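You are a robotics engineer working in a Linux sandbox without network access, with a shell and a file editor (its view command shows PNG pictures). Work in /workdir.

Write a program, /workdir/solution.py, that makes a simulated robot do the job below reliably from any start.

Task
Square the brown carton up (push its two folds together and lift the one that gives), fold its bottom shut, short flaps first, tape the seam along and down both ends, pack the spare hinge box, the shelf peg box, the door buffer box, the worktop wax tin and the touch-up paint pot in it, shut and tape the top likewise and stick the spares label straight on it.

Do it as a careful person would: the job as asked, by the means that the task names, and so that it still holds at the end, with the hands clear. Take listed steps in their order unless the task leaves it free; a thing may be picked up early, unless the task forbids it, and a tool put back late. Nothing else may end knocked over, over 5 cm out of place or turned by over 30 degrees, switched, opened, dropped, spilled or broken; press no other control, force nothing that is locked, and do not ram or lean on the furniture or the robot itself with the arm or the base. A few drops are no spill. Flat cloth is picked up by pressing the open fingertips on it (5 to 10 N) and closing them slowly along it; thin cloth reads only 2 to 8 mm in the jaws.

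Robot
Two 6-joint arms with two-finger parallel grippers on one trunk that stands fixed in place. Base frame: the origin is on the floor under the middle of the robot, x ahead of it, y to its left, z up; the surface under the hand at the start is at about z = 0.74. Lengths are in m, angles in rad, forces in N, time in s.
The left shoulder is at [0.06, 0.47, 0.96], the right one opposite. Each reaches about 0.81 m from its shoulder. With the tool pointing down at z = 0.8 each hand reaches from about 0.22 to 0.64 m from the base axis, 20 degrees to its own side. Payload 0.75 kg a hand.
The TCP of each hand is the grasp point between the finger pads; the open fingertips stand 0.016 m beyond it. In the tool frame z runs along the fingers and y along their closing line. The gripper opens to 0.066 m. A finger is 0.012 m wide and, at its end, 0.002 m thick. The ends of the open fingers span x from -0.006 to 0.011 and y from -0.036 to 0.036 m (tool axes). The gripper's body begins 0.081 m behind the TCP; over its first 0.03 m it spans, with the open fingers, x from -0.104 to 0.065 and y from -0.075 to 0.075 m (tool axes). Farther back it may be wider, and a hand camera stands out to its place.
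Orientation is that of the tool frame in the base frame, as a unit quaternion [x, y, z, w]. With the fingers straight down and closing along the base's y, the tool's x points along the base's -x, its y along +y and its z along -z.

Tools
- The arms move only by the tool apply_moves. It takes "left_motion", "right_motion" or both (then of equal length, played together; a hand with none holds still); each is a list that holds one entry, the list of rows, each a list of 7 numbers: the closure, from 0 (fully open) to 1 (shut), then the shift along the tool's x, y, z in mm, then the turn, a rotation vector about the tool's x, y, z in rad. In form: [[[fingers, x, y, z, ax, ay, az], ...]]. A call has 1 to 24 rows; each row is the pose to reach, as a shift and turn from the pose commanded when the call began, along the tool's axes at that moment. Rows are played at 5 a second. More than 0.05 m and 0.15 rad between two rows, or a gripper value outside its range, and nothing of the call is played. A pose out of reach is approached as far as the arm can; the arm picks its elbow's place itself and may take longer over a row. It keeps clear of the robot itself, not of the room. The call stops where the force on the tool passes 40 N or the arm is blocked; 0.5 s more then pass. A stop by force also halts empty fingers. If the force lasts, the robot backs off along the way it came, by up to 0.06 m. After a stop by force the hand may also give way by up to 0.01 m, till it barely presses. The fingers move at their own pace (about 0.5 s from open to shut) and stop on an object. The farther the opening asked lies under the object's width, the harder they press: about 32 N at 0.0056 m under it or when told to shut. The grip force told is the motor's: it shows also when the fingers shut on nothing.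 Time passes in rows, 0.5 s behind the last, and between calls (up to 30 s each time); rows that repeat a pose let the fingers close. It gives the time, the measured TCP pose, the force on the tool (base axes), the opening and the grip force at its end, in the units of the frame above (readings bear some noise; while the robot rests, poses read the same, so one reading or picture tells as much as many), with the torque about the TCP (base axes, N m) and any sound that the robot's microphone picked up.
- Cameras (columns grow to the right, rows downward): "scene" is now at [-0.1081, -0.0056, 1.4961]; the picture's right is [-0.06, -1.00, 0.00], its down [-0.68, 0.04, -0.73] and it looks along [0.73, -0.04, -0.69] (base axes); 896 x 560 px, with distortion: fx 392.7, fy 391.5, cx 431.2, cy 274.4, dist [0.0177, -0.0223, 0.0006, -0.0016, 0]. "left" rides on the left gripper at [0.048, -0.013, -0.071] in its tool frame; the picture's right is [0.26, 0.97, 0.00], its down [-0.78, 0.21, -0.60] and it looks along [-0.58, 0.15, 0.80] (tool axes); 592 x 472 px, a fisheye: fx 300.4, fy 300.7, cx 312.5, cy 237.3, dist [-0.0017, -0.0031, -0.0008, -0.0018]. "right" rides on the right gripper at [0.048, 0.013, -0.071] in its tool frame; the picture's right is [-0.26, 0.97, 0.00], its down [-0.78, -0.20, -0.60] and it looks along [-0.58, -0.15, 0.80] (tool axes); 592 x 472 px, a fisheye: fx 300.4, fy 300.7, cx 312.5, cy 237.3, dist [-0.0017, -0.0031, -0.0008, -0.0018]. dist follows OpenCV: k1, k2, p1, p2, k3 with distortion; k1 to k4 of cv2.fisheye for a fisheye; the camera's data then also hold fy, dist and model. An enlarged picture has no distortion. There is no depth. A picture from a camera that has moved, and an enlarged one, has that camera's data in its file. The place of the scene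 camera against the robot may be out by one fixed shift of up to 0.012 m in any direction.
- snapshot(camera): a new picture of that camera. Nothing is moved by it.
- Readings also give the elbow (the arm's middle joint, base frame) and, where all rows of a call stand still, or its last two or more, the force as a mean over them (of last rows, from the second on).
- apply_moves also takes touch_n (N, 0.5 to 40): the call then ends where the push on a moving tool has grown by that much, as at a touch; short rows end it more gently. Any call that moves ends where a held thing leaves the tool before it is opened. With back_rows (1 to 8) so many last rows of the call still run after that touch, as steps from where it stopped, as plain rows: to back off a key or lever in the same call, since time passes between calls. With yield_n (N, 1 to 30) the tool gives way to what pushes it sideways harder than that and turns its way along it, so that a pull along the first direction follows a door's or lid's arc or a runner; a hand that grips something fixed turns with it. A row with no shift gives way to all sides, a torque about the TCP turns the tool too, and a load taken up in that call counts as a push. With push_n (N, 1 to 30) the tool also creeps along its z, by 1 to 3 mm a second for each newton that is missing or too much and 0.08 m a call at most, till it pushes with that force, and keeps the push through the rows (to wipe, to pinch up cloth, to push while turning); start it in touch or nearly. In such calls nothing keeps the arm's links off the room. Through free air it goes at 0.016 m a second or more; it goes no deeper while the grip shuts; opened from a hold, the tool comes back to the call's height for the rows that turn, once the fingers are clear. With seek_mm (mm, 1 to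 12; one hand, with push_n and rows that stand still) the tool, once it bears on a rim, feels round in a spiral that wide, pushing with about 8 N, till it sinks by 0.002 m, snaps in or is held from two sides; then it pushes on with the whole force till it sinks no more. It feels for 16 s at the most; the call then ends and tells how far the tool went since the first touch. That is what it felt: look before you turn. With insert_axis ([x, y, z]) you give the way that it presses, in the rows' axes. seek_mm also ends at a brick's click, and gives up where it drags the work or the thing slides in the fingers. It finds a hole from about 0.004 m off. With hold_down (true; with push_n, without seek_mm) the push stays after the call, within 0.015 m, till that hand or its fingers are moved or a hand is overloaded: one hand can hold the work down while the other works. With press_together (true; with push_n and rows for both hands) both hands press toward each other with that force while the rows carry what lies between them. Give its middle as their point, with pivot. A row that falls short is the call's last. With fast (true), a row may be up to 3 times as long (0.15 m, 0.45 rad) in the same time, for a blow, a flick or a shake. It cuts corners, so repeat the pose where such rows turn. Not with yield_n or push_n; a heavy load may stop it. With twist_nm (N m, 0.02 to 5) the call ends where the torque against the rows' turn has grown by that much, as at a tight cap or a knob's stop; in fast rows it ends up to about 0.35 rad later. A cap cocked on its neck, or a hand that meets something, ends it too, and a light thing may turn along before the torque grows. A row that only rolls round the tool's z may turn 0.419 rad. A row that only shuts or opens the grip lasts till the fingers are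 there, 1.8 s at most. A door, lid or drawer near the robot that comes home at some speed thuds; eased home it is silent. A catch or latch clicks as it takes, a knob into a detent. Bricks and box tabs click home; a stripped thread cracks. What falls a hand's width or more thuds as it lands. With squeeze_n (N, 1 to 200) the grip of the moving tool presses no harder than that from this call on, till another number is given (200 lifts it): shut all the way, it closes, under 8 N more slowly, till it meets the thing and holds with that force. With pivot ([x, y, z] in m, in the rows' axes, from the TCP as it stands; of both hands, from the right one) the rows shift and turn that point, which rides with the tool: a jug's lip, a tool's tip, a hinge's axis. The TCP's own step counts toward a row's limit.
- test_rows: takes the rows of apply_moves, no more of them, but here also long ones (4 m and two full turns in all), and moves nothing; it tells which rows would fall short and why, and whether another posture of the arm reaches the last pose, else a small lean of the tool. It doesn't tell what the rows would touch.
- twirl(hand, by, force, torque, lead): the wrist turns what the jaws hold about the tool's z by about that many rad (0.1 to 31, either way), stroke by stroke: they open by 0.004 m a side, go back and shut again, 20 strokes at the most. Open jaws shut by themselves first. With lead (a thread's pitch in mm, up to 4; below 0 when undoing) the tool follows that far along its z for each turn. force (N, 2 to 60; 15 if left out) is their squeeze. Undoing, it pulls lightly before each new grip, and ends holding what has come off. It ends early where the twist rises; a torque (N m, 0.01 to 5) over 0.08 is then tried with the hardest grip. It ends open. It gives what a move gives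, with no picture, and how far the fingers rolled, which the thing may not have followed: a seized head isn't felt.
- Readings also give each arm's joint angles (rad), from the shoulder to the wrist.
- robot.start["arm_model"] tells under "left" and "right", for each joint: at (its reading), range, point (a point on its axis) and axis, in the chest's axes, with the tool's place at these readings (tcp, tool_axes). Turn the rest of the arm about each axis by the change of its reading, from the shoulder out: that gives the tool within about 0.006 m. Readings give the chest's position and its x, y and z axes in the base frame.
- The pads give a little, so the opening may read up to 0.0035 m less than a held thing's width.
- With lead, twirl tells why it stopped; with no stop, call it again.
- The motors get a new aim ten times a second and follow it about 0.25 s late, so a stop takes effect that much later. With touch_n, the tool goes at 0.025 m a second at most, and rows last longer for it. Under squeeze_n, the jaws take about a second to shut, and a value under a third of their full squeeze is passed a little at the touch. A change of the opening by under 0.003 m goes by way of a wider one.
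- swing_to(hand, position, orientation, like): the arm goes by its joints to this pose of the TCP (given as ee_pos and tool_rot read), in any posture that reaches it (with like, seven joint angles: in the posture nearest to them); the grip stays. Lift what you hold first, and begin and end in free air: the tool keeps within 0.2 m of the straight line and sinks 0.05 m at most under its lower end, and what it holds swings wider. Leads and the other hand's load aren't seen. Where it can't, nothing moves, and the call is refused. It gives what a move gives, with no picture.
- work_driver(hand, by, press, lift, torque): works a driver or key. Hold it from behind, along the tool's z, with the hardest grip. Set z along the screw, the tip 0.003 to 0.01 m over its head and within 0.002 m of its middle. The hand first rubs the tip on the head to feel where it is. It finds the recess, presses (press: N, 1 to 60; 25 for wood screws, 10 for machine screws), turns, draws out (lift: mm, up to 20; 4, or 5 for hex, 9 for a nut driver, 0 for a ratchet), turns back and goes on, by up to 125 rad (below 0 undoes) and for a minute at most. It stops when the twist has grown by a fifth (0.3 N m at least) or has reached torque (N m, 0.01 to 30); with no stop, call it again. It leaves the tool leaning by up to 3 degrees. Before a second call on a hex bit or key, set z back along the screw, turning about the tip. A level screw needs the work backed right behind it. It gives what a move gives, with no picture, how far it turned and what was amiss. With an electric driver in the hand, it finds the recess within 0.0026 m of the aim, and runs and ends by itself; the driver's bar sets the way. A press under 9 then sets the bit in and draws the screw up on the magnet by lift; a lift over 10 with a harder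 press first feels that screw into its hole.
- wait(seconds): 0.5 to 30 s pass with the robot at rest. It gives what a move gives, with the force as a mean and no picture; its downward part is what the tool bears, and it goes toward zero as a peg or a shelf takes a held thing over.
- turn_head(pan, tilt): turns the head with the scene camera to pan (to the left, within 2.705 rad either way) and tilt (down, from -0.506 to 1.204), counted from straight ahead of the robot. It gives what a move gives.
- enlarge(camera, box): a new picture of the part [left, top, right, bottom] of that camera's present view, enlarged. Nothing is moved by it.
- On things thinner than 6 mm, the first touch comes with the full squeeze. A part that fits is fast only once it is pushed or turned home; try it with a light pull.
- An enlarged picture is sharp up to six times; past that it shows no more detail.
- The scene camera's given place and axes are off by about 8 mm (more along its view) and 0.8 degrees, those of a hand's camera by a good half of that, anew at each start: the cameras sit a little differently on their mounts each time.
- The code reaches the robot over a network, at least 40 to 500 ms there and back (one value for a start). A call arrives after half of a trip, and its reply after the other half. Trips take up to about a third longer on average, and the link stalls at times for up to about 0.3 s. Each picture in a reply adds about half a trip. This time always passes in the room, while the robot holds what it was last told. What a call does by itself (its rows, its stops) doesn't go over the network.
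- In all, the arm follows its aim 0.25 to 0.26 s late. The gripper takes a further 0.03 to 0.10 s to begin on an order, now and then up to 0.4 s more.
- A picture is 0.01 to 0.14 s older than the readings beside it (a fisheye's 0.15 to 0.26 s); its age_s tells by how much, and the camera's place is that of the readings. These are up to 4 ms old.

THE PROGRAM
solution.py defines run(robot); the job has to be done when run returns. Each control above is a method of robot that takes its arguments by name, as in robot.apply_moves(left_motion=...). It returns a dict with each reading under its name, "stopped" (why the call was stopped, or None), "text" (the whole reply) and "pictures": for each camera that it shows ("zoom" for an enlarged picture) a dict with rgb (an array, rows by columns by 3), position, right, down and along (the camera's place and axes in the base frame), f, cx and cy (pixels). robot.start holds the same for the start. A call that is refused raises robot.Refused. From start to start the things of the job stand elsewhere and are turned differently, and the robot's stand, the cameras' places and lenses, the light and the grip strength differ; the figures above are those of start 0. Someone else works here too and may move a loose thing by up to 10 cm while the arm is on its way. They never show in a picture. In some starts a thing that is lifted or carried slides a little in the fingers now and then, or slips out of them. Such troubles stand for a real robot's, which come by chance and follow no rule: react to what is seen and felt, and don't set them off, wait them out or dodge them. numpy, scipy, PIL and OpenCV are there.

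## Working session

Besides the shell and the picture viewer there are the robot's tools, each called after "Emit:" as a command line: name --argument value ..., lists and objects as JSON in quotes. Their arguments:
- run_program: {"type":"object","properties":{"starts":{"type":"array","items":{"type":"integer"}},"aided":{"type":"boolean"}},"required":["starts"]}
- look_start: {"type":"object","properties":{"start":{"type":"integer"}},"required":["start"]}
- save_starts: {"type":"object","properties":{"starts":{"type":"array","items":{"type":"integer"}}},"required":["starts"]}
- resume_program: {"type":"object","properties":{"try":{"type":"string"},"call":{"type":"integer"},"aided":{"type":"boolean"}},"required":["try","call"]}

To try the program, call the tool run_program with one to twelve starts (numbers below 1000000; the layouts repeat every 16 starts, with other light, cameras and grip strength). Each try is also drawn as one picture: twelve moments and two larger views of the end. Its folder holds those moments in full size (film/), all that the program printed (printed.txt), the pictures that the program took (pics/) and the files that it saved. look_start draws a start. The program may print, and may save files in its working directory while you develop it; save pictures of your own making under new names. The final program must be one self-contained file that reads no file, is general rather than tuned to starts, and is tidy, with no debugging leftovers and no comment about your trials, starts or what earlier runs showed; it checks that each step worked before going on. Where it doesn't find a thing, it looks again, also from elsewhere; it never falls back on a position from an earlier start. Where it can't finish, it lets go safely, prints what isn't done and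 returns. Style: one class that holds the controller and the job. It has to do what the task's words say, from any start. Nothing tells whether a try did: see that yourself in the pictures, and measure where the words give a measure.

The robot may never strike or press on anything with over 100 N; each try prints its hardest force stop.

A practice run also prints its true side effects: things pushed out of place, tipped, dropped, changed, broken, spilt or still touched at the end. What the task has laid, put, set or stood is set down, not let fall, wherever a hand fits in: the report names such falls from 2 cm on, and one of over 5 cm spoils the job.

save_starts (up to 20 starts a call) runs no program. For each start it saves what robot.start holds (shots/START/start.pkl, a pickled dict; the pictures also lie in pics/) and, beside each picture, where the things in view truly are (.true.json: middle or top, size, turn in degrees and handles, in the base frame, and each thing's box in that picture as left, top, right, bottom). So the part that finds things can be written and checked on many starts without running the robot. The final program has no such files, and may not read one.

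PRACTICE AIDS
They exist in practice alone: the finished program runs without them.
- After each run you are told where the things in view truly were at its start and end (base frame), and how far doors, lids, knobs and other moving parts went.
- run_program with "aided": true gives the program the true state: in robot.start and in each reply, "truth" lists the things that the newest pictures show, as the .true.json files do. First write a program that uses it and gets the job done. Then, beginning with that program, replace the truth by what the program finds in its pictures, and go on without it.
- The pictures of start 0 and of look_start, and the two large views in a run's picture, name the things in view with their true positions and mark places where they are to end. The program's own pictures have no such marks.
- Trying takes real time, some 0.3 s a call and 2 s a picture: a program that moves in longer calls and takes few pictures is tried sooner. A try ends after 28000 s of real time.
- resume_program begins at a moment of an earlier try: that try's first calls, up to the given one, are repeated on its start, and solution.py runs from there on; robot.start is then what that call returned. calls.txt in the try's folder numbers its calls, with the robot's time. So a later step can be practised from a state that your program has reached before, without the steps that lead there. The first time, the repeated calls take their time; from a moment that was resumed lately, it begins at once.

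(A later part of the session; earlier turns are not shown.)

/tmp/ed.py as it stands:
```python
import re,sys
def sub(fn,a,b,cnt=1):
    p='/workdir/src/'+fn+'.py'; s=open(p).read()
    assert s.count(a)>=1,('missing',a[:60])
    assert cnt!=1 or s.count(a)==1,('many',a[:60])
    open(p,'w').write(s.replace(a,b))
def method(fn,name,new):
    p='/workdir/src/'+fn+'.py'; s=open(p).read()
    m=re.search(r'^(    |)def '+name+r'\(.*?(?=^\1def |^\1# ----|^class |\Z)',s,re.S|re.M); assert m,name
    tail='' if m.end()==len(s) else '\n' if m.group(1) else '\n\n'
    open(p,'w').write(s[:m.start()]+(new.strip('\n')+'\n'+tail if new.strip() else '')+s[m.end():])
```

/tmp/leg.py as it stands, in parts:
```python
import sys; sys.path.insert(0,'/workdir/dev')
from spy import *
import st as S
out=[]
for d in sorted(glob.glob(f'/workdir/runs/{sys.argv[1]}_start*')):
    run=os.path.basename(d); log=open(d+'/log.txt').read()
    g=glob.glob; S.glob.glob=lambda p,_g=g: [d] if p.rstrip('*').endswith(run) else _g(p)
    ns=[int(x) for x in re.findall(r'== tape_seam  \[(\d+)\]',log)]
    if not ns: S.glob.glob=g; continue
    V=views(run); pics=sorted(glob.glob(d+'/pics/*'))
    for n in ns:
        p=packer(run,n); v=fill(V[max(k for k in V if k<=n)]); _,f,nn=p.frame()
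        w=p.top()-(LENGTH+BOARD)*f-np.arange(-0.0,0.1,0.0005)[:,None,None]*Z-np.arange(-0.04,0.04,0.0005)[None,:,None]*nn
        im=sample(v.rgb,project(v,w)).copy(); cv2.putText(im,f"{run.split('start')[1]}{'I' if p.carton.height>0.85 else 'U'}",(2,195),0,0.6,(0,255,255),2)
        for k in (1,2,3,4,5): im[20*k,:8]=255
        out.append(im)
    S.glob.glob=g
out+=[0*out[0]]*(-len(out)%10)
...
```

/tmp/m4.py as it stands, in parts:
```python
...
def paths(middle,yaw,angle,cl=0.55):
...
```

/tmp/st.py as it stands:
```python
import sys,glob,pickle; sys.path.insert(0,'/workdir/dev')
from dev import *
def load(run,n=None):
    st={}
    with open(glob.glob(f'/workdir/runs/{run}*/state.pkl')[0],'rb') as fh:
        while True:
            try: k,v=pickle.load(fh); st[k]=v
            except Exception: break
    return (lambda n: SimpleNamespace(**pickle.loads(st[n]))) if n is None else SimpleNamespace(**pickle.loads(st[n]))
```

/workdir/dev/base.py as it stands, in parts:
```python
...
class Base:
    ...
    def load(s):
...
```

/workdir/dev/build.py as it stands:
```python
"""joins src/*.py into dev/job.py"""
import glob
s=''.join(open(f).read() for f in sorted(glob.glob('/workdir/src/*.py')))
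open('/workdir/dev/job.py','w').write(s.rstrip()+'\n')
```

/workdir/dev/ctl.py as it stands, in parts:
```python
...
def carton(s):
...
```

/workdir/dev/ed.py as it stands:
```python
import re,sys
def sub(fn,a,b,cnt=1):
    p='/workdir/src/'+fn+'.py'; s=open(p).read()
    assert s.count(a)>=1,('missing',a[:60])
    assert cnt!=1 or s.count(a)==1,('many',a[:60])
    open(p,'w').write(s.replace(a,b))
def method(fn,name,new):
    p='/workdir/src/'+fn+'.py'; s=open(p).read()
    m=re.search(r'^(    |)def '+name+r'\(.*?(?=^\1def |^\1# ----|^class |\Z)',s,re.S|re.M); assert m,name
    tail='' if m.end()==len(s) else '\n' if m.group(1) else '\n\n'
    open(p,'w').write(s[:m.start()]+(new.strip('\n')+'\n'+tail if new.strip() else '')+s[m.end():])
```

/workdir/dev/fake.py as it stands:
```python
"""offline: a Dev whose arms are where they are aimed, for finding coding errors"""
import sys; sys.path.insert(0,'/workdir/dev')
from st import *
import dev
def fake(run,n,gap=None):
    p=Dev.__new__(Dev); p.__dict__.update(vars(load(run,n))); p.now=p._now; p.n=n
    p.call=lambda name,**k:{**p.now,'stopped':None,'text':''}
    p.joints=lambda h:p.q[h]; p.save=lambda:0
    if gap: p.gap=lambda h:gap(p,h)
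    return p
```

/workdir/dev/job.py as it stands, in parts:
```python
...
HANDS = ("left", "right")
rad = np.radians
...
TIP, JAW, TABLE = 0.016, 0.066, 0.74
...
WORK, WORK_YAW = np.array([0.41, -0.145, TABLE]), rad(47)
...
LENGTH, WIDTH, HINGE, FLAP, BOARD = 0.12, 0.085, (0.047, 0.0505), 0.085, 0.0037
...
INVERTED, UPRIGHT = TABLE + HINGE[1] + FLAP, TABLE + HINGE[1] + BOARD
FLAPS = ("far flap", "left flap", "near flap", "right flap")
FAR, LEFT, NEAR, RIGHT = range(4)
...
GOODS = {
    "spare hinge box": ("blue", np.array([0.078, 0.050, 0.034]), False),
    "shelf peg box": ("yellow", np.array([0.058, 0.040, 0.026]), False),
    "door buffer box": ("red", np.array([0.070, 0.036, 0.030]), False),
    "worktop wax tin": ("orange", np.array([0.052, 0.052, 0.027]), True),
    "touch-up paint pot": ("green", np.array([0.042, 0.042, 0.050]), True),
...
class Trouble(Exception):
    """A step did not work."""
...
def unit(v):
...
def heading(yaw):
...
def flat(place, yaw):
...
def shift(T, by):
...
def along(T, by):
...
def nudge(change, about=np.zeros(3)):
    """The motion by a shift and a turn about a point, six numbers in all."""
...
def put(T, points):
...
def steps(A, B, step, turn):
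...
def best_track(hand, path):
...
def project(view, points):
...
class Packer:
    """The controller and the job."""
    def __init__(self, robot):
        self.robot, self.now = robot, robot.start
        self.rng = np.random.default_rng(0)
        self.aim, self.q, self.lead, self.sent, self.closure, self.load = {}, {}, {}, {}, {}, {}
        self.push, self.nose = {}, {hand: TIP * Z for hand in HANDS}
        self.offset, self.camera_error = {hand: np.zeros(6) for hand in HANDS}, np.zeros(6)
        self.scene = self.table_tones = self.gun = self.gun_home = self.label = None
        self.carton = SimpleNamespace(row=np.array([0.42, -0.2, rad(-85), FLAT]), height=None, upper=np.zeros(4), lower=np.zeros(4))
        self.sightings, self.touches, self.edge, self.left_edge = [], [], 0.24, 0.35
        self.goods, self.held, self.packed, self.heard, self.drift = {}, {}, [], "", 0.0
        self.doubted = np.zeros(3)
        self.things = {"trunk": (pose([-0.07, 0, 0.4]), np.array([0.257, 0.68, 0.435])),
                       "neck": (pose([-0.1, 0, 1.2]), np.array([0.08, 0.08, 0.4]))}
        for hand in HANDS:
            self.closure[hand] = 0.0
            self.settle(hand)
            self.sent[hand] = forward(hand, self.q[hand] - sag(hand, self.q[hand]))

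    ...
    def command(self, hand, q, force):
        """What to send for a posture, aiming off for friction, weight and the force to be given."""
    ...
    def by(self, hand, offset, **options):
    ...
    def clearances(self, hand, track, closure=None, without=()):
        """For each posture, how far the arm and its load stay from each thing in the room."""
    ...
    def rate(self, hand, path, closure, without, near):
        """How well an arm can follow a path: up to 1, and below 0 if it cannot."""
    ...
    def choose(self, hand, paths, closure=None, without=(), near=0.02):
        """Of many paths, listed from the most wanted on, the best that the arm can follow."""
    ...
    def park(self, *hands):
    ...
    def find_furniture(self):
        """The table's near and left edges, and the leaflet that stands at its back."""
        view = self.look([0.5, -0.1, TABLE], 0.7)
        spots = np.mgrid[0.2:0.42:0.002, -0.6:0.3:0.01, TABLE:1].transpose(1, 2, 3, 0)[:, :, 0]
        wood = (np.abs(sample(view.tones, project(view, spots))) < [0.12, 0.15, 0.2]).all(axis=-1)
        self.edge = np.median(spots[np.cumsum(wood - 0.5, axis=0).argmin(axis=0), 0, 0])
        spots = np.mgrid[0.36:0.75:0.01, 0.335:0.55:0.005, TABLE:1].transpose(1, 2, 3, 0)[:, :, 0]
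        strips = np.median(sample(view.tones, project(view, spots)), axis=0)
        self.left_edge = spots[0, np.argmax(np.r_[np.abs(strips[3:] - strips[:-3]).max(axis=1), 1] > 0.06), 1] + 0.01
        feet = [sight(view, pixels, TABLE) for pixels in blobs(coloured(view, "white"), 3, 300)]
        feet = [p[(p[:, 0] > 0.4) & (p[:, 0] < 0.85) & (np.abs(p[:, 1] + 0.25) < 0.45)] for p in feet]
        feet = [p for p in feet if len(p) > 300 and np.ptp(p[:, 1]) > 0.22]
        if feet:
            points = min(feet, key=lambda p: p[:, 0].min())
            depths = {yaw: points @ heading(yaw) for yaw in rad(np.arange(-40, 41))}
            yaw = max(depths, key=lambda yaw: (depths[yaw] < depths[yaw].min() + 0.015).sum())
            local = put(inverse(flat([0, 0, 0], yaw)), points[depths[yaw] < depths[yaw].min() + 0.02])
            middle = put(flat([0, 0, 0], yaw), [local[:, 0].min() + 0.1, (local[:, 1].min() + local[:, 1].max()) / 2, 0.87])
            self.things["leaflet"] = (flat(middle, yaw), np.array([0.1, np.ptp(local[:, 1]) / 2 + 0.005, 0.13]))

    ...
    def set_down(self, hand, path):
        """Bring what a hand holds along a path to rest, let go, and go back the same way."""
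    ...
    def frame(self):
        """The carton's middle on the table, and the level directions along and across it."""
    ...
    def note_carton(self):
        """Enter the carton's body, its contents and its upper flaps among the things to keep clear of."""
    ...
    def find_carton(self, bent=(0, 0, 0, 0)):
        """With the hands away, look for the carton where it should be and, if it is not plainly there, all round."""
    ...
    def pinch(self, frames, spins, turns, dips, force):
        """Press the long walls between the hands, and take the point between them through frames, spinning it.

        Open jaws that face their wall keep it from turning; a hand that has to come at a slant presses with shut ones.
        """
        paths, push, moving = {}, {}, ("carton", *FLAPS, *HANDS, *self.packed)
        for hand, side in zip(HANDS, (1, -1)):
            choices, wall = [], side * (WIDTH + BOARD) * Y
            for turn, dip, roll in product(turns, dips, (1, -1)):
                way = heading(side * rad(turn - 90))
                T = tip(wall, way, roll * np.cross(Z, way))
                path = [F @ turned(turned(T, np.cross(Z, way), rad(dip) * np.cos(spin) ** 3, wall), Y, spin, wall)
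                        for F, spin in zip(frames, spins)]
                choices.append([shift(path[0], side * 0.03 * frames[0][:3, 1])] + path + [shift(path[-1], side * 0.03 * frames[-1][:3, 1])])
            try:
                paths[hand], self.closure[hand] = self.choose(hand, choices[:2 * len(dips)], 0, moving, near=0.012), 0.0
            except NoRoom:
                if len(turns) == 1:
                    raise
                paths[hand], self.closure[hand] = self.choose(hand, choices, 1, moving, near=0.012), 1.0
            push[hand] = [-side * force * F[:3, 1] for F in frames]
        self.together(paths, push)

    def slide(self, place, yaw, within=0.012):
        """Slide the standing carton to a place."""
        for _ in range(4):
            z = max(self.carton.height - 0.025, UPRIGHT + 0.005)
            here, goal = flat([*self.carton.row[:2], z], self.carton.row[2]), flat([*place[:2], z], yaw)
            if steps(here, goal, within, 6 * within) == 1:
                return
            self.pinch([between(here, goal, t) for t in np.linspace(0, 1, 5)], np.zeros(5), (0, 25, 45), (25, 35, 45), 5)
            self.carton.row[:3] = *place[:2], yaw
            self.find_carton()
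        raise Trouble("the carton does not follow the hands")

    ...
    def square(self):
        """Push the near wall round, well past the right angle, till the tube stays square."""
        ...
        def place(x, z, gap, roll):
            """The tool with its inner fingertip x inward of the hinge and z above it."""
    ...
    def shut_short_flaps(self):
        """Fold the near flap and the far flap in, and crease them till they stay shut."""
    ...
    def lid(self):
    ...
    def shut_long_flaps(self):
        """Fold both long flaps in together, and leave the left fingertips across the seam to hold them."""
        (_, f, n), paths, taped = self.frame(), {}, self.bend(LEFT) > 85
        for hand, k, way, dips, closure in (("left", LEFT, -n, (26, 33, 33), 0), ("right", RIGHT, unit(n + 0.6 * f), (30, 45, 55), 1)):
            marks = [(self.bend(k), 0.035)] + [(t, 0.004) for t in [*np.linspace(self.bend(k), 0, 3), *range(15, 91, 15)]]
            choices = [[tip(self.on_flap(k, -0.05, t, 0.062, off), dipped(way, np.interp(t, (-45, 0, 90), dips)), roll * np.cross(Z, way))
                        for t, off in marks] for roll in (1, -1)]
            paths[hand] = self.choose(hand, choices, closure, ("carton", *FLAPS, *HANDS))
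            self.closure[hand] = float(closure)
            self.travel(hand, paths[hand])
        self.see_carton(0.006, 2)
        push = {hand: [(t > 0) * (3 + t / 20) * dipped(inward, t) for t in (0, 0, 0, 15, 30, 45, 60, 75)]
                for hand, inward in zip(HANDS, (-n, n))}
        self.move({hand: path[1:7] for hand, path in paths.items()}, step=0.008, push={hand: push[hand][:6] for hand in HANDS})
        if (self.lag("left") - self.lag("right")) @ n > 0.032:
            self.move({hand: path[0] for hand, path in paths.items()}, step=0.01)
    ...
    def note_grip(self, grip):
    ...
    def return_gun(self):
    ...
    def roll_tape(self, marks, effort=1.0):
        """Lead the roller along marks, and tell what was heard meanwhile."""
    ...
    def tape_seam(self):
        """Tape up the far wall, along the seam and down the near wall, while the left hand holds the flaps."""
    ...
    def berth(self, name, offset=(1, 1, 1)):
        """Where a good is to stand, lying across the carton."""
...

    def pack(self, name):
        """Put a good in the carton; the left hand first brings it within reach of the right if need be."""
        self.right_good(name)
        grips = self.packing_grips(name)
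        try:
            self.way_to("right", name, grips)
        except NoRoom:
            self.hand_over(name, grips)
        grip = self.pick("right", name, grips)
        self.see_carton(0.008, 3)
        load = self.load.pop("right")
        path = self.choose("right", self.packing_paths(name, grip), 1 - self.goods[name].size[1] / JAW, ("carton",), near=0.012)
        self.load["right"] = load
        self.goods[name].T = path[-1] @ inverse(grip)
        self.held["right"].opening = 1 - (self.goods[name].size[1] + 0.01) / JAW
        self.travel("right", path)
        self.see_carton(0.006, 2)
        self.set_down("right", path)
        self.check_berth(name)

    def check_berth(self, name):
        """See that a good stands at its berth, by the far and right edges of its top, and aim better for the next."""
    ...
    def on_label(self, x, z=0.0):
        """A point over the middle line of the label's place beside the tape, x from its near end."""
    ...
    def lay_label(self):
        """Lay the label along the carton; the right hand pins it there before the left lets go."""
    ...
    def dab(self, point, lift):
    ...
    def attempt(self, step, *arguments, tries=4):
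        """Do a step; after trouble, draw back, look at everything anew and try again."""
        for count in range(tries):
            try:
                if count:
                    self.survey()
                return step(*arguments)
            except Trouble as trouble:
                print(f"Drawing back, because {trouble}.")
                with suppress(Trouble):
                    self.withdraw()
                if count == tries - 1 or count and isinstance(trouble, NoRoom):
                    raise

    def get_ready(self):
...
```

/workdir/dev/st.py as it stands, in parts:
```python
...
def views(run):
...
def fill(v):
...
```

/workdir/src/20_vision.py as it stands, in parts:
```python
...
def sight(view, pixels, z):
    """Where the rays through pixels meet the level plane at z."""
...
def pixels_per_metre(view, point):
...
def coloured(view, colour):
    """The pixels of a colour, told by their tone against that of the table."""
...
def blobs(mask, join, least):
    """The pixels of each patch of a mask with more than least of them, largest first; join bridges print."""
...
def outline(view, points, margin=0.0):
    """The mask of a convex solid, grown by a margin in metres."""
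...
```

```bash
cd /workdir; ls runs/144_start72 | grep -v "^o0"; sed -n 822,835p runs/144_start72/calls.txt | cut -c1-200; grep -c swing runs/144_start*/calls.txt; grep -i refus runs/144_start*/calls.txt | head; python3 dev/rq.py 144s72 831 838 right | cut -c1-150;  python3 dev/rq.py 144s78 784 790 right | cut -c1-150; python3 /tmp/leg.py '144'
```

```text
calls.txt
film
film.png
log.txt
pics
printed.txt
solution.py
state.pkl
views.pkl
822 1864.0 s enlarge
823 1866.5 s apply_moves
824 1872.2 s apply_moves
825 1873.8 s apply_moves
826 1876.0 s apply_moves
827 1877.0 s apply_moves
828 1878.0 s apply_moves
829 1879.4 s apply_moves
830 1880.6 s swing_to
831 1882.3 s swing_to
832 1887.9 s apply_moves
833 1890.7 s apply_moves
834 1892.5 s apply_moves
835 1894.1 s apply_moves
runs/144_start65/calls.txt:33
runs/144_start67/calls.txt:38
runs/144_start68/calls.txt:35
runs/144_start69/calls.txt:36
runs/144_start71/calls.txt:38
runs/144_start72/calls.txt:42
runs/144_start75/calls.txt:32
runs/144_start76/calls.txt:30
runs/144_start78/calls.txt:38
runs/144_start79/calls.txt:24
831 [ 460 -637 1344] e [3 1 0] [-0.5 -0.4  1.8 -0.8 -0.2  1. ] g22 [-2  2 -6] 
832 [ 497 -570 1100] e [ 67  18 255] [-0.6 -0.1  1.9 -1.9 -1.   1.6] g22 [ 0  0 -3] 
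833 [ 432 -587  846] e [1 1 1] [-0.6  0.2  2.5 -1.  -0.7  0.4] g22 [ 1 -1 -2] 
834 [ 435 -589  782] e [ 4 -1  5] [-0.6  0.5  2.5 -0.8 -0.8  0.1] g22 [-1  2  0] 
835 [ 436 -592  769] e [ 5 -4  6] [-0.6  0.6  2.4 -0.7 -0.9  0.1] g22 [-2  1  0] 
836 [ 434 -593  766] e [ 4 -5  3] [-0.6  0.6  2.4 -0.7 -0.9  0.1] g66 [0 0 1] 
837 [ 429 -592  844] e [-2 -3 -1] [-0.6  0.2  2.5 -1.  -0.7  0.4] g66 [ 1 -1 -2] 
838 [ 429 -592  844] e [-2 -3 -1] [-0.6  0.2  2.5 -1.  -0.6  0.4] g66 [ 1  0 -2] 
784 [ 496 -499 1258] e [0 1 1] [-0.1 -0.4  2.   2.   0.  -1.7] g23 [-1  0 -4] 
785 [ 500 -528 1271] e [2 1 1] [-0.1 -0.4  1.9  2.2 -0.2 -1.9] g23 [-2  0 -5] 
786 [ 529 -622 1040] e [ 55 -95 195] [-0.1  0.1  2.1  1.3 -0.7 -1.2] g23 [ 0  0 -4] 
787 [ 476 -525  846] e [2 1 1] [-0.1  0.3  2.5  0.3 -0.5 -0.2] g22 [ 0  0 -4] 
788 [ 481 -525  783] e [7 2 6] [-0.1  0.5  2.4  0.2 -0.8 -0.1] g22 [-3  0  0] 
789 [ 480 -527  769] e [6 0 6] [-0.1  0.6  2.4  0.2 -0.8 -0. ] g22 [0 0 0] 
790 [ 479 -525  766] e [5 1 3] [-0.1  0.6  2.4  0.2 -0.8 -0. ] g66 [0 0 1] 
```

View /workdir/tmp/m.png

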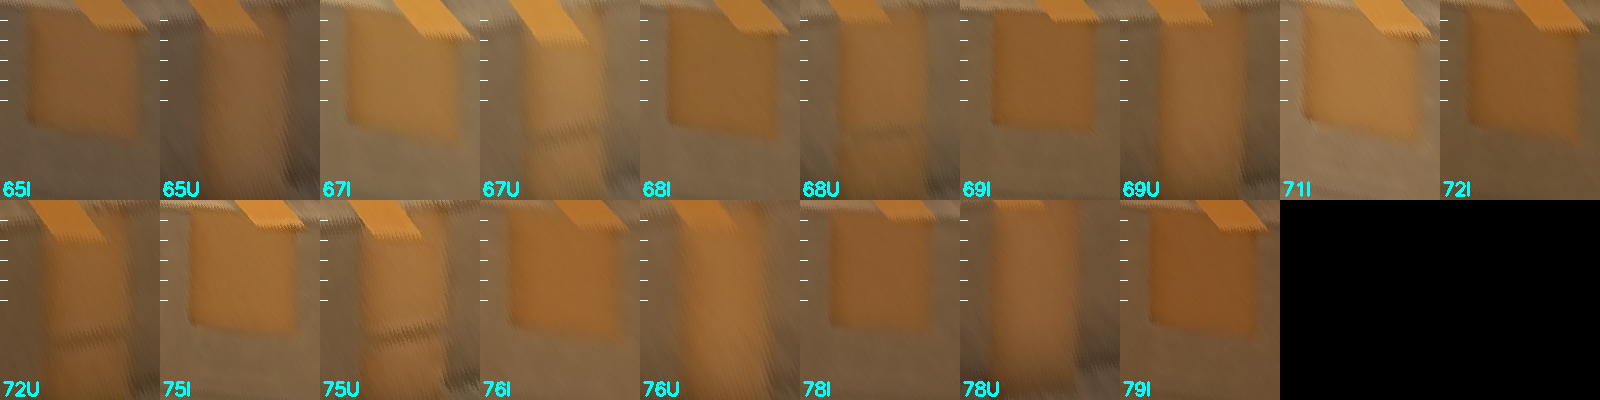

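```bash
cd /workdir; cat > /tmp/e1.py <<'EOF'
import sys; sys.path.insert(0,'/workdir/dev')
from ed import *
sub('70_flaps','''        for hand, k, way, dips, closure in (("left", LEFT, -n, (26, 33, 33), 0), ("right", RIGHT, unit(n + 0.6 * f), (30, 45, 55), 1)):
''','''        slants = [unit(n + ahead * f) for ahead in (0.6, 0.8, 1, 1.3)]
        for hand, k, ways, dips, closure in (("left", LEFT, [-n], (26, 33, 33), 0), ("right", RIGHT, slants, (30, 45, 55), 1)):
''')
sub('70_flaps','''                        for t, off in marks] for roll in (1, -1)]
            paths[hand] = self.choose(hand, choices, closure, ("carton", *FLAPS, *HANDS))''','''                        for t, off in marks] for way, roll in product(ways, (1, -1))]
            paths[hand] = self.choose(hand, choices, closure, ("carton", *FLAPS, *HANDS), near=0.012)''')
EOF
python3 /tmp/e1.py; python3 dev/build.py; cat > /tmp/sw.py <<'EOF'
import sys; sys.path.insert(0,'/workdir/dev')
from fake import *
import re,time,traceback,copy
RUNS=['142_start48','144_start65','142_start50','144_start67','144_start68','144_start69','142_start54','144_start71','144_start72','142_start57','142_start58','144_start75','144_start76','142_start61','144_start78','144_start79']
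rng=np.random.default_rng(int(sys.argv[1])); low={}
def jit(place,yaw,w):
    d=rng.normal(size=2); d*=w*rng.uniform(0.5,1)/np.linalg.norm(d); return np.array([place[0]+d[0],place[1]+d[1],yaw+rng.uniform(-6*w,6*w),rad(rng.uniform(84,93))])
for rep in range(int(sys.argv[2])):
  for run in RUNS:
    n=int(re.findall(r'== see_gun  \[(\d+)\]',open(f'/workdir/runs/{run}/log.txt').read())[0])
    p=fake(run,n,lambda p,h:0.02); grip=p.held['right'].grip; p.pass_through=lambda h,c:(p.command(h,c[-1],np.zeros(3)),True)[1]
    p.return_gun(); p.park(); p.check_place=lambda *a:0; p.see_carton=lambda *a,**k:p.note_carton()
    p.find_carton=lambda *a:(p.note_carton(),p.park()); p.find_gun=p.find_label=p.follow_gun=lambda:0; p.see_gun=lambda:p.note_grip(grip); p.is_taped=lambda:(p.park(),True)[1]
    p.roll_tape=lambda *a:(Packer.roll_tape(p,*a),'rip')[1]
    def ch(hand,paths,closure=None,without=(),near=0.02):
        r=Packer.choose(p,hand,paths,closure,without,near); room,tr=best_track(hand,r); g=p.clearances(hand,tr,closure,('table',*without)).min()
        k=(tag,sys._getframe(1).f_code.co_name,hand); low.setdefault(k,[]).append((room,g,run[-2:])); return r
    p.choose=ch
    S2=(WORK+0.015*Y,WORK_YAW+rad(5)); S3=((max(0.4,p.edge+0.11),-0.19),rad(10)); S4=((0.42,-0.12),0); S1=(WORK,WORK_YAW)
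    o=lambda:rng.uniform(-49,-30); z=lambda:rng.uniform(-3,3)
    def lab():
        p.lay_label()
        for x in (0.06,0.01,0.104): p.dab(p.on_label(x),True)
    def sq(): p.carton.row[3]=rad(rng.uniform(42,70)); p.carton.row[:2]+=WIDTH*(heading(WORK_YAW+np.pi/2)-heading(WORK_YAW+p.carton.row[3]))[:2]; p.note_carton(); p.square()
    for tag,h,site,w,up,fn in (('sq',INVERTED,S1,0.012,[0,0,0,0],sq),('shI',INVERTED,S1,0.025,[z(),z(),z(),z()],p.shut_short_flaps),
        ('loI',INVERTED,S1,0.012,[88,z(),88,z()],lambda:(p.shut_long_flaps(),p.tape_seam(),p.slide(*S3))),
        ('turn',INVERTED,S3,0.012,[90]*4,p.turn_over),('spr',UPRIGHT,S3,0.02,[0]*4,p.spread_long_flaps),('sl',UPRIGHT,S3,0.02,[0,o(),0,o()],lambda:p.slide(*S1)),
        ('shU',UPRIGHT,S1,0.025,[z(),o(),z(),o()],lambda:(p.shut_short_flaps(),p.slide(*S2))),('loU',UPRIGHT,S2,0.012,[88,o(),88,o()],lambda:(p.shut_long_flaps(),p.tape_seam(),p.slide(*S4))),
        ('lab',UPRIGHT,S4,0.012,[90]*4,lab)):
        p.carton=SimpleNamespace(row=jit(*site,w),height=h,upper=rad(up),lower=rad([0.0 if h==INVERTED else 90.0]*4)); p.note_carton(); r=p.carton.row.copy()
        keep=copy.deepcopy({k:getattr(p,k) for k in 'q aim sent lead push held load nose things closure'.split()})
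        try: fn(); p.park()
        except Trouble as e:
            print(run[-2:],tag,((r[:2]-site[0][:2])*1000).round(),np.degrees([r[2]-site[1],r[3]]).round(),np.round(up),e,[f'{t.name}' for t in traceback.extract_tb(e.__traceback__)][1:5],flush=True)
        p.__dict__.update(keep)
pickle.dump(low,open(f'/tmp/low{sys.argv[1]}.pkl','wb'))
EOF
export OMP_NUM_THREADS=1; time (python3 /tmp/sw.py 1 1 > /tmp/sw1.txt 2>&1 & python3 /tmp/sw.py 2 1 > /tmp/sw2.txt 2>&1; wait); cat /tmp/sw1.txt /tmp/sw2.txt | cut -c1-220
```

```text
71 shU [13. 17.] [ 4. 91.] [  0. -46.  -1. -41.] the right hand has no room for its work ['<lambda>', 'slide', 'pinch', 'ch']
71 loU [-8.  5.] [ 2. 92.] [ 88. -40.  88. -34.] the left hand has no room for its work ['<lambda>', 'slide', 'pinch', 'ch']
48 shI [23.  5.] [ 5. 87.] [-1. -1.  2. -2.] the right hand has no room for its work ['shut_short_flaps', 'crease', 'ch', 'choose']
71 loU [10.  5.] [ 3. 86.] [ 88. -38.  88. -33.] the right hand has no room for its work ['<lambda>', 'slide', 'pinch', 'ch']
real	0m58.761s
user	1m55.888s
sys	0m0.435s
```

```bash
cd /workdir; python3 - <<'EOF'
s=open('/tmp/sw.py').read()
s=s.replace('''        r=Packer.choose(p,hand,paths,closure,without,near); room''','''        try: r=Packer.choose(p,hand,paths,closure,without,near)
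        except NoRoom:
            sc=[p.rate(hand,x,closure,without,near) for x in paths]; i=int(np.argmax(sc)); room,tr=best_track(hand,paths[i]); p.why=f'{i}/{len(paths)} room {max(best_track(hand,x)[0] for x in paths):.2f}'
            if sc[i]>-1:
                c=p.clearances(hand,tr,closure,('table',*without)); names=['table']+[n for n in p.things if n not in without]+['shoulder','other']; p.why+=f" {names[c.min(axis=0).argmin()]} {c.min()*1000:.0f} at {c.min(axis=1).argmin()}/{len(c)}"
            raise
        room''').replace("np.round(up),e,","np.round(up),str(e)[:40],p.__dict__.pop('why',''),")
open('/tmp/sw.py','w').write(s)
EOF
export OMP_NUM_THREADS=1; time (python3 /tmp/sw.py 1 4 > /tmp/sw1.txt 2>&1 & python3 /tmp/sw.py 2 4 > /tmp/sw2.txt 2>&1; wait); cat /tmp/sw1.txt /tmp/sw2.txt | sort -k2,2 | cut -c1-220; cat > /tmp/lo.py <<'EOF'
import pickle,numpy as np
L={}
for k in (1,2):
    for a,b in pickle.load(open(f'/tmp/low{k}.pkl','rb')).items(): L.setdefault(a,[]).extend(b)
for a,b in L.items():
    r=np.array([x[:2] for x in b]); 
    if np.percentile(r[:,0],3)<0.1 or np.percentile(r[:,1],3)<0.004: print(a,len(b),np.percentile(r[:,0],[0,3,50]).round(2),(np.percentile(r[:,1],[0,3,50])*1000).round(),sorted({x[2] for x in b if x[0]<0.06 or x[1]<0.003}))
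EOF
python3 /tmp/lo.py
```

```text
48 loU [-5. -7.] [ 3. 89.] [ 88. -45.  88. -46.] the left hand has no room for its work 8/18 room 0.36 trunk -2 at 0/11 ['<lambda>', 'slide', 'pinch', 'ch']
48 loU [-8. -2.] [ 2. 91.] [ 88. -45.  88. -41.] the left hand has no room for its work 16/18 room 0.36 trunk -0 at 0/11 ['<lambda>', 'slide', 'pinch', 'ch']
68 loU [-7.  0.] [ 4. 89.] [ 88. -47.  88. -36.] the left hand has no room for its work 16/18 room 0.36 trunk -0 at 0/11 ['<lambda>', 'slide', 'pinch', 'ch']
68 loU [-7.  6.] [ 3. 89.] [ 88. -39.  88. -34.] the left hand has no room for its work 16/18 room 0.36 trunk -1 at 0/11 ['<lambda>', 'slide', 'pinch', 'ch']
71 loU [ 4. -5.] [ 0. 90.] [ 88. -34.  88. -35.] the right hand has no room for its work 12/18 room 0.48 leaflet -1 at 0/11 ['<lambda>', 'slide', 'pinch', 'ch']
71 loU [-8.  5.] [ 2. 92.] [ 88. -40.  88. -34.] the left hand has no room for its work 16/18 room 0.36 trunk -1 at 0/11 ['<lambda>', 'slide', 'pinch', 'ch']
71 loU [10.  5.] [ 3. 86.] [ 88. -38.  88. -33.] the right hand has no room for its work 12/18 room 0.42 leaflet -20 at 0/11 ['<lambda>', 'slide', 'pinch', 'ch']
71 loU [7. 5.] [ 3. 86.] [ 88. -35.  88. -35.] the right hand has no room for its work 12/18 room 0.44 leaflet -15 at 0/11 ['<lambda>', 'slide', 'pinch', 'ch']
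76 loU [ 4. -8.] [ 4. 92.] [ 88. -32.  88. -33.] the left hand has no room for its work 8/18 room 0.36 label feeder -5 at 10/11 ['<lambda>', 'slide', 'pinch', 'ch']
76 loU [-10.  -4.] [ 1. 91.] [ 88. -40.  88. -45.] the left hand has no room for its work 16/18 room 0.36 trunk -1 at 0/11 ['<lambda>', 'slide', 'pinch', 'ch']
76 loU [-12.   2.] [-1. 89.] [ 88. -43.  88. -47.] the left hand has no room for its work 16/18 room 0.36 trunk -0 at 0/11 ['<lambda>', 'slide', 'pinch', 'ch']
76 loU [-7. -5.] [ 4. 89.] [ 88. -46.  88. -41.] the left hand has no room for its work 8/18 room 0.36 trunk -5 at 0/11 ['<lambda>', 'slide', 'pinch', 'ch']
48 shI [23.  5.] [ 5. 87.] [-1. -1.  2. -2.] the right hand has no room for its work 0/2 room -0.06 ['shut_short_flaps', 'crease', 'ch', 'choose']
65 shI [13. 15.] [ 8. 92.] [ 0. -1.  2.  2.] the right hand has no room for its work 0/2 room -0.02 ['shut_short_flaps', 'crease', 'ch', 'choose']
72 shI [10. 18.] [ 8. 86.] [ 1. -3. -3. -1.] the right hand has no room for its work 0/2 room -0.03 ['shut_short_flaps', 'crease', 'ch', 'choose']
71 shU [13. 17.] [ 4. 91.] [  0. -46.  -1. -41.] the right hand has no room for its work 12/18 room 0.47 leaflet -6 at 0/7 ['<lambda>', 'slide', 'pinch', 'ch']
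71 shU [14. -9.] [ 5. 84.] [ -1. -45.   2. -44.] the right hand has no room for its work 13/18 room 0.46 leaflet -8 at 0/7 ['<lambda>', 'slide', 'pinch', 'ch']
48 turn [ 4. -5.] [-3. 84.] [90 90 90 90] the left hand has no room for its work 3/4 room 0.37 label feeder -0 at 0/34 ['turn_over', 'pinch', 'ch', 'choose']
68 turn [ 9. -5.] [-4. 91.] [90 90 90 90] the left hand has no room for its work 1/4 room 0.35 label feeder -4 at 0/34 ['turn_over', 'pinch', 'ch', 'choose']
('sl', 'pinch', 'left') 128 [0.02 0.04 0.32] [ 4. 12. 15.] ['48', '61', '69', '71', '72', '76', '78', '79']
('shU', 'pinch', 'right') 112 [0.06 0.06 0.06] [ 2.  2. 43.] ['65', '71', '79']
('loU', 'shut_long_flaps', 'left') 128 [0.25 0.28 0.34] [ 1.  2. 14.] ['50', '54', '57', '69', '72', '76', '78', '79']
('loU', 'pinch', 'left') 119 [0.04 0.08 0.32] [1. 3. 9.] ['48', '68', '76']
('loU', 'pinch', 'right') 116 [0.02 0.03 0.15] [ 2.  4. 48.] ['48', '50', '58', '61', '65', '67', '68', '72', '78', '79']
real	4m11.550s
user	8m11.619s
sys	0m1.086s
```

```bash
cd /workdir; python3 - <<'EOF'
import json,glob
seen=set()
for f in sorted(glob.glob('shots/*/pics/*.true.json')):
    d=json.load(open(f)); d=d if isinstance(d,list) else d.get('things',d)
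    for t in d:
        if 'leaflet' in t['name']: print(f.split('/')[1],t.get('centre'),t.get('size'),t.get('yaw'),t.get('tilt'))
EOF
sed -n 1,400p src/10_geom.py | grep -n "def hand_balls" -A16; python3 dev/mo.py 2 700 144s71:f11 144s76:f11
```

```text
186:def hand_balls(closure):
187-    """The gripper as balls (x, y, z, radius) in the tool frame."""
188-    g = JAW / 2 * (1 - closure)
189-    pairs = [(0.002, g + 0.002, 0.009, 0.007), (0.002, g + 0.007, -0.012, 0.012), (0, g + 0.012, -0.035, 0.018),
190-             (0, g + 0.014, -0.062, 0.024), (0, 0.047, -0.108, 0.031)]
191-    middle = [(0, 0, -0.11, 0.036), (0.05, 0, -0.08, 0.017), (-0.05, 0, -0.125, 0.022), (-0.083, 0, -0.108, 0.03),
192-              (0, 0, -0.155, 0.036), (0, 0, -HAND, 0.042)]
193-    return np.array([(x, k * y, z, r) for x, y, z, r in pairs for k in (1, -1)] + middle)
194-
195-
196-def finger_ends(T, gap=JAW):
197-    return put(T, np.vstack([(FINGER[:4] + gap / 2 * Y) * [1, side, 1] for side in (1, -1)]))
198-
199-
200-def resting(T, z, gap=JAW):
201-    """A tool pose raised or lowered till its fingertips reach down to z."""
202-    return shift(T, (z - finger_ends(T, gap)[:, 2].min()) * Z)
```

View /workdir/runs/144_start76/film.png

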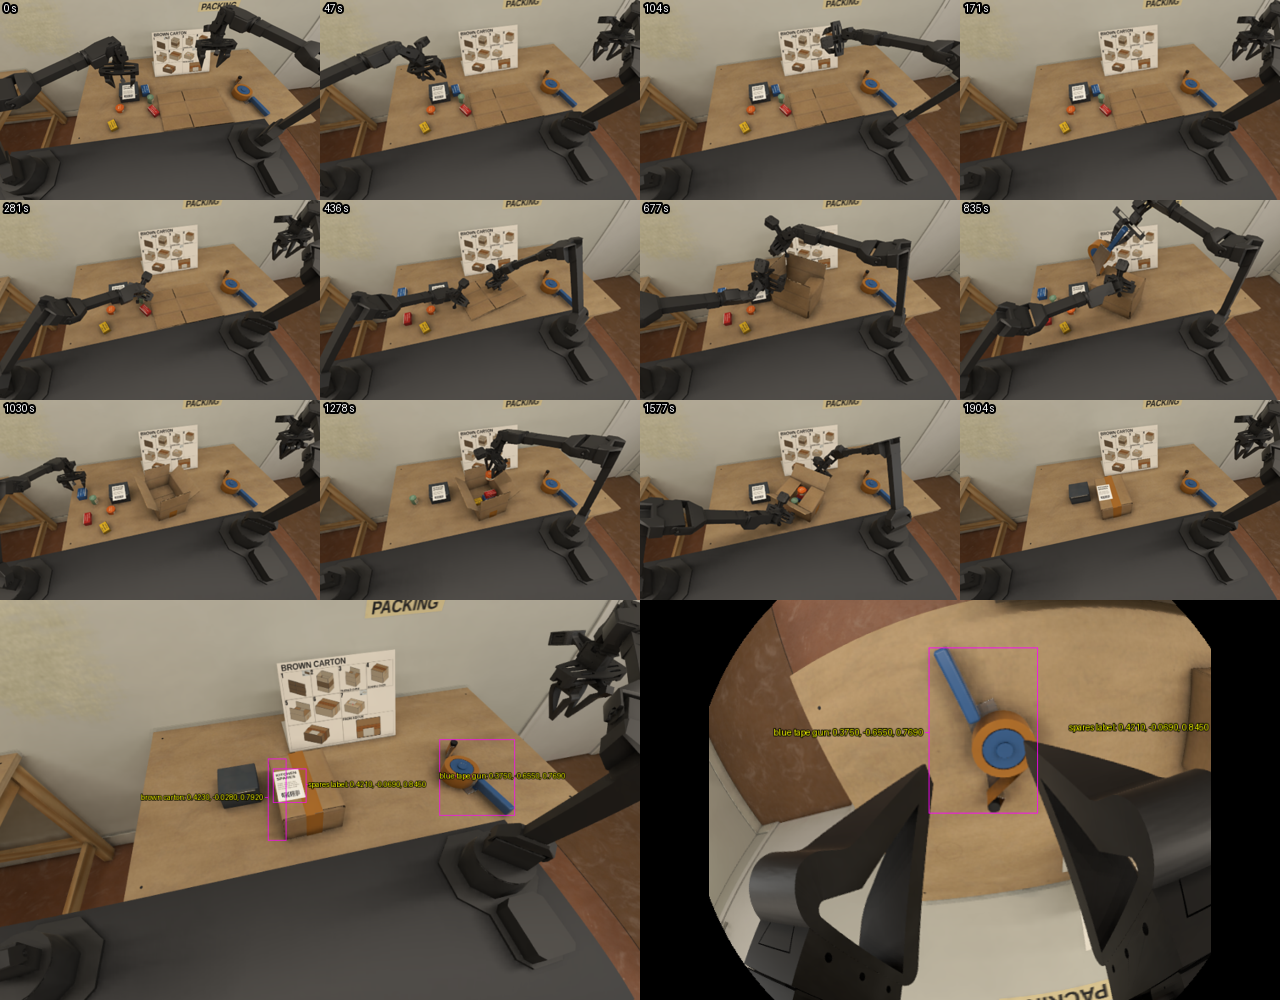

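```bash
cd /workdir; cat dev/st.py; cat > /tmp/t.py <<'EOF'
import sys; sys.path.insert(0,'/workdir/dev')
from st import *
ims=[]
for run in ('144_start71','144_start76','144_start65'):
    V=[v for v in views(run) if abs(v.half-0.7)<1e-6]; v=V[-1]; fill(run,v); p=load(run,v.n+3); T,h=p.things['leaflet']; im=v.rgb.copy()
    for lean,c in ((0,(0,255,255)),(12,(0,255,0)),(19,(255,0,0))):
        P=put(T,np.array([[-0.1+z*np.tan(rad(lean)),k*h[1],z-0.13] for k,z in ((1,0),(1,0.265),(-1,0.265),(-1,0))]))
        cv2.polylines(im,[project(v,P).astype(np.int32)],True,c,1)
    u=project(v,T[:3,3]).astype(int); ims.append(cv2.resize(im[max(u[1]-110,0):u[1]+130,u[0]-160:u[0]+160],(520,390)))
cv2.imwrite('tmp/m.png',np.hstack(ims)[...,::-1])
EOF
OMP_NUM_THREADS=1 python3 /tmp/t.py
```

```text
import sys,glob,pickle; sys.path.insert(0,'/workdir/dev')
from dev import *
def load(run,n=None):
    st={}
    with open(glob.glob(f'/workdir/runs/{run}*/state.pkl')[0],'rb') as fh:
        while True:
            try: k,v=pickle.load(fh); st[k]=v
            except Exception: break
    return (lambda n: SimpleNamespace(**pickle.loads(st[n]))) if n is None else SimpleNamespace(**pickle.loads(st[n]))
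def views(run):
    d=glob.glob(f'/workdir/runs/{run}*')[0]; out={}
    pics=[(json.load(open(j)),j[:-5]+'.png') for j in sorted(glob.glob(d+'/pics/*zoom.json'),key=lambda f:int(f.split('/')[-1].split('_')[0]))]; k=0
    with open(d+'/views.pkl','rb') as fh:
        while True:
            try: v=pickle.load(fh)
            except Exception: break
            while abs(pics[k][0]['f']-v.f)>0.06 or abs(pics[k][0]['cx']-v.centre[0])>0.06 or abs(pics[k][0]['cy']-v.centre[1])>0.06: k+=1
            v.file=pics[k][1]; k+=1; out[v.n]=v
    return out
def fill(v):
    v.rgb=cv2.imread(v.file)[...,::-1].copy(); v.fields={}; v.tones=tones(v.rgb)-v.table
    solid=cv2.morphologyEx(coloured(v,"dark").astype(np.uint8),cv2.MORPH_OPEN,np.ones((9,9))); v.hidden=cv2.dilate(solid,np.ones((9,9)))>0
    return v
def packer(run,n):
    p=Packer.__new__(Packer); p.__dict__.update(vars(load(run,n))); return pTraceback (most recent call last):
  File "/tmp/t.py", line 5, in <module>
    V=[v for v in views(run) if abs(v.half-0.7)<1e-6]; v=V[-1]; fill(run,v); p=load(run,v.n+3); T,h=p.things['leaflet']; im=v.rgb.copy()
                                    ^^^^^^
AttributeError: 'int' object has no attribute 'half'
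```

View /workdir/tmp/m.png

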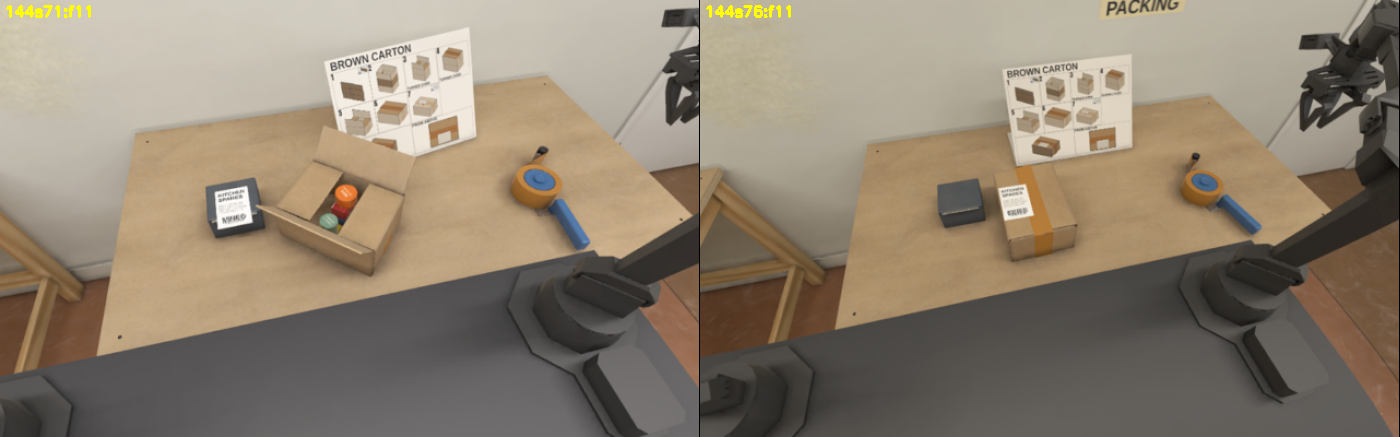

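```bash
cd /workdir; sed -i 's/for v in views(run) if/for v in views(run).values() if/; s/fill(run,v)/fill(v)/' /tmp/t.py; OMP_NUM_THREADS=1 python3 /tmp/t.py
```

```text
(no output)
```

View /workdir/tmp/m.png

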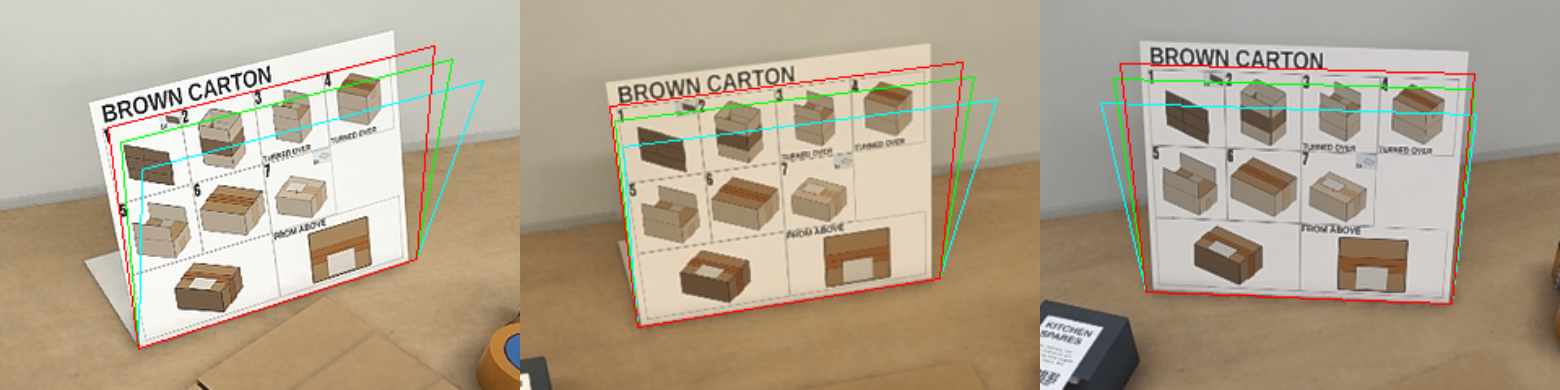

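```bash
cd /workdir; cp -r src src_144; cat > /tmp/e1.py <<'EOF'
import sys; sys.path.insert(0,'/workdir/dev')
from ed import *
sub('40_eyes','''            middle = put(flat([0, 0, 0], yaw), [local[:, 0].min() + 0.1, (local[:, 1].min() + local[:, 1].max()) / 2, 0.87])
            self.things["leaflet"] = (flat(middle, yaw), np.array([0.1, np.ptp(local[:, 1]) / 2 + 0.005, 0.13]))''',
'''            foot = along(flat([0, 0, TABLE], yaw), [local[:, 0].min(), (local[:, 1].min() + local[:, 1].max()) / 2, 0])
            leaning = foot @ nudge(np.r_[0, 0, 0, rad(20) * Y])
            self.things["leaflet"] = (along(leaning, [0.1, 0, 0.15]), np.array([0.1, np.ptp(local[:, 1]) / 2 + 0.005, 0.16]))''')
sub('40_eyes','and the leaflet that stands at its back','and the leaflet that leans at its back')
sub('60_carton','''            for turn, dip, roll in product(turns, dips, (1, -1)):
                way = heading(side * rad(turn - 90))''','''            for turn, clear, dip, roll in product(turns, (side * 0.03, side * 0.018), dips, (1, -1)):
                way = heading(side * rad(turn - 90))''')
sub('60_carton','''[shift(path[0], side * 0.03 * frames[0][:3, 1])] + path + [shift(path[-1], side * 0.03 * frames[-1][:3, 1])]''','''[shift(path[0], clear * frames[0][:3, 1])] + path + [shift(path[-1], clear * frames[-1][:3, 1])]''')
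sub('60_carton','choices[:2 * len(dips)]','choices[:4 * len(dips)]')
sub('60_carton','(0, 25, 45), (25, 35, 45), 5)','(0, 25, 35, 45), (25, 35, 45), 5)')
sub('60_carton','''        """Slide the standing carton to a place."""
        for _ in range(4):''','''        """Slide the standing carton to a place; once a hand has lacked room, even from close by."""
        for slack in (0.004 if self.cramped else within, within, within, within):''')
sub('60_carton','steps(here, goal, within, 6 * within)','steps(here, goal, slack, 6 * slack)')
sub('30_motion','self.doubted = np.zeros(3)','self.doubted, self.cramped = np.zeros(3), False')
sub('90_job','''        for count in range(tries):
            try:
                if count:''','''        self.cramped = False
        for count in range(tries):
            try:
                if count:''')
sub('90_job','''                if count == tries - 1 or count and isinstance(trouble, NoRoom):
                    raise
''','''                if count == tries - 1 or self.cramped and isinstance(trouble, NoRoom):
                    raise
                self.cramped = isinstance(trouble, NoRoom)
''')
sub('80_pack','''    def pack(self, name):
        """Put a good in the carton; the left''','''    def pack(self, name):
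        if not self.is_packed(name):
            self.put_in(name)
            if not self.is_packed(name):
                raise Trouble(f"the {name} is not in the carton")
        self.packed.append(name)
        self.note_carton()

    def put_in(self, name):
        """Put a good in the carton; the left''')
sub('80_pack','''        self.set_down("right", path)
        self.check_berth(name)
''','''        self.set_down("right", path)
''')
method('80_pack','check_berth','''
    def is_packed(self, name):
        """Whether a good shows inside the carton; the far edge of its top tells how to aim better for the next."""
        view, (colour, size, _) = self.find_carton(), GOODS[name]
        middle, scale = self.berth(name)[:3, 3], pixels_per_metre(view, self.top())
        for pixels in blobs(coloured(view, colour) & outline(view, self.lid(), 0), 0.005 * scale, (0.015 * scale) ** 2):
            top = sight(view, pixels, middle[2] + size[2] / 2) - middle
            ahead = np.percentile(top @ self.frame()[1], 99.5) - size[1] / 2
            self.drift += 0.6 * ahead * (abs(ahead) < 0.014)
            return True
        return False
''')
EOF
python3 /tmp/e1.py; python3 dev/build.py; python3 dev/lint.py u; grep -n "^def outline" -A10 src/20_vision.py; grep -n "^def blobs" -A12 src/20_vision.py
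cat > /tmp/t.py <<'EOF'
import sys; sys.path.insert(0,'/workdir/dev')
from st import *
import re
for d in sorted(glob.glob('/workdir/runs/14[024]_*')):
    run=d.split('/')[-1]; T=open(d+'/log.txt').read(); ns=[int(n) for n in re.findall(r'== (?:spread_long_flaps|pack)[^\[]*\[(\d+)\]',T)]+[702]*(run=='144_start79')
    if not ns: continue
    V=views(run); L=load(run); o=run[-2:]
    for k,n in enumerate(ns):
        if n not in V: continue
        v=fill(V[n]); p=Packer.__new__(Packer); p.__dict__.update(vars(L(n))); p.find_carton=lambda:v; sc=pixels_per_metre(v,p.top()); o+=' |'
        for name in list(GOODS)[max(k-1,0):k+1]:
            b=blobs(coloured(v,GOODS[name][0])&outline(v,p.lid(),0),0.005*sc,1); p.drift=0; r=p.is_packed(name)
            o+=f" {'YN'[not r]}{np.sqrt(len(b[0]))/sc*1000 if b else 0:.0f}"+(f"({p.drift/0.6*1000:.0f})" if r else '')
    print(o)
EOF
OMP_NUM_THREADS=1 python3 /tmp/t.py
```

```text
unused ['run'] ['work']
105:def outline(view, points, margin=0.0):
106-    """The mask of a convex solid, grown by a margin in metres."""
107-    hull = cv2.convexHull(project(view, points).astype(np.int32))
108-    mask = cv2.fillConvexPoly(np.zeros(view.size[::-1], np.uint8), hull, 1)
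109-    return cv2.polylines(mask, [hull], True, 1, int(2 * margin * pixels_per_metre(view, points[0])) + 1) > 0
110-
111-
112-def still_there(view, colour, points):
113-    """Whether a colour fills what shows of the outline of a solid, and keeps within it."""
114-    mask = cv2.morphologyEx(coloured(view, colour).astype(np.uint8), cv2.MORPH_OPEN, np.ones((3, 3))) > 0
115-    inside, around = outline(view, points), outline(view, points, 0.02) & ~outline(view, points, 0.004)
46:def blobs(mask, join, least):
47-    """The pixels of each patch of a mask with more than least of them, largest first; join bridges print."""
48-    mask = cv2.morphologyEx(mask.astype(np.uint8), cv2.MORPH_OPEN, np.ones((2, 2), np.uint8), anchor=(1, 1))
49-    size = int(join) + 1
50-    _, labels = cv2.connectedComponents(cv2.dilate(mask, np.ones((size, size), np.uint8)))
51-    counts = np.bincount(labels[mask > 0], minlength=1)
52-    return [np.argwhere((labels == k) & (mask > 0))[:, ::-1] - 0.5 for k in np.argsort(-counts) if counts[k] > least]
53-
54-
55-def with_print(view, pixels, scale):
56-    """The pixels of a coloured thing with its white stripes and its shaded rim."""
57-    apart = np.ones(view.size[::-1], np.uint8)
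58-    apart[tuple(pixels.astype(int).T[::-1])] = 0Traceback (most recent call last):
  File "/tmp/t.py", line 7, in <module>
    V=views(run); L=load(run); o=run[-2:]
  File "/workdir/dev/st.py", line 17, in views
    while abs(pics[k][0]['f']-v.f)>0.06 or abs(pics[k][0]['cx']-v.centre[0])>0.06 or abs(pics[k][0]['cy']-v.centre[1])>0.06: k+=1
              ~~~~^^^
IndexError: list index out of range
```

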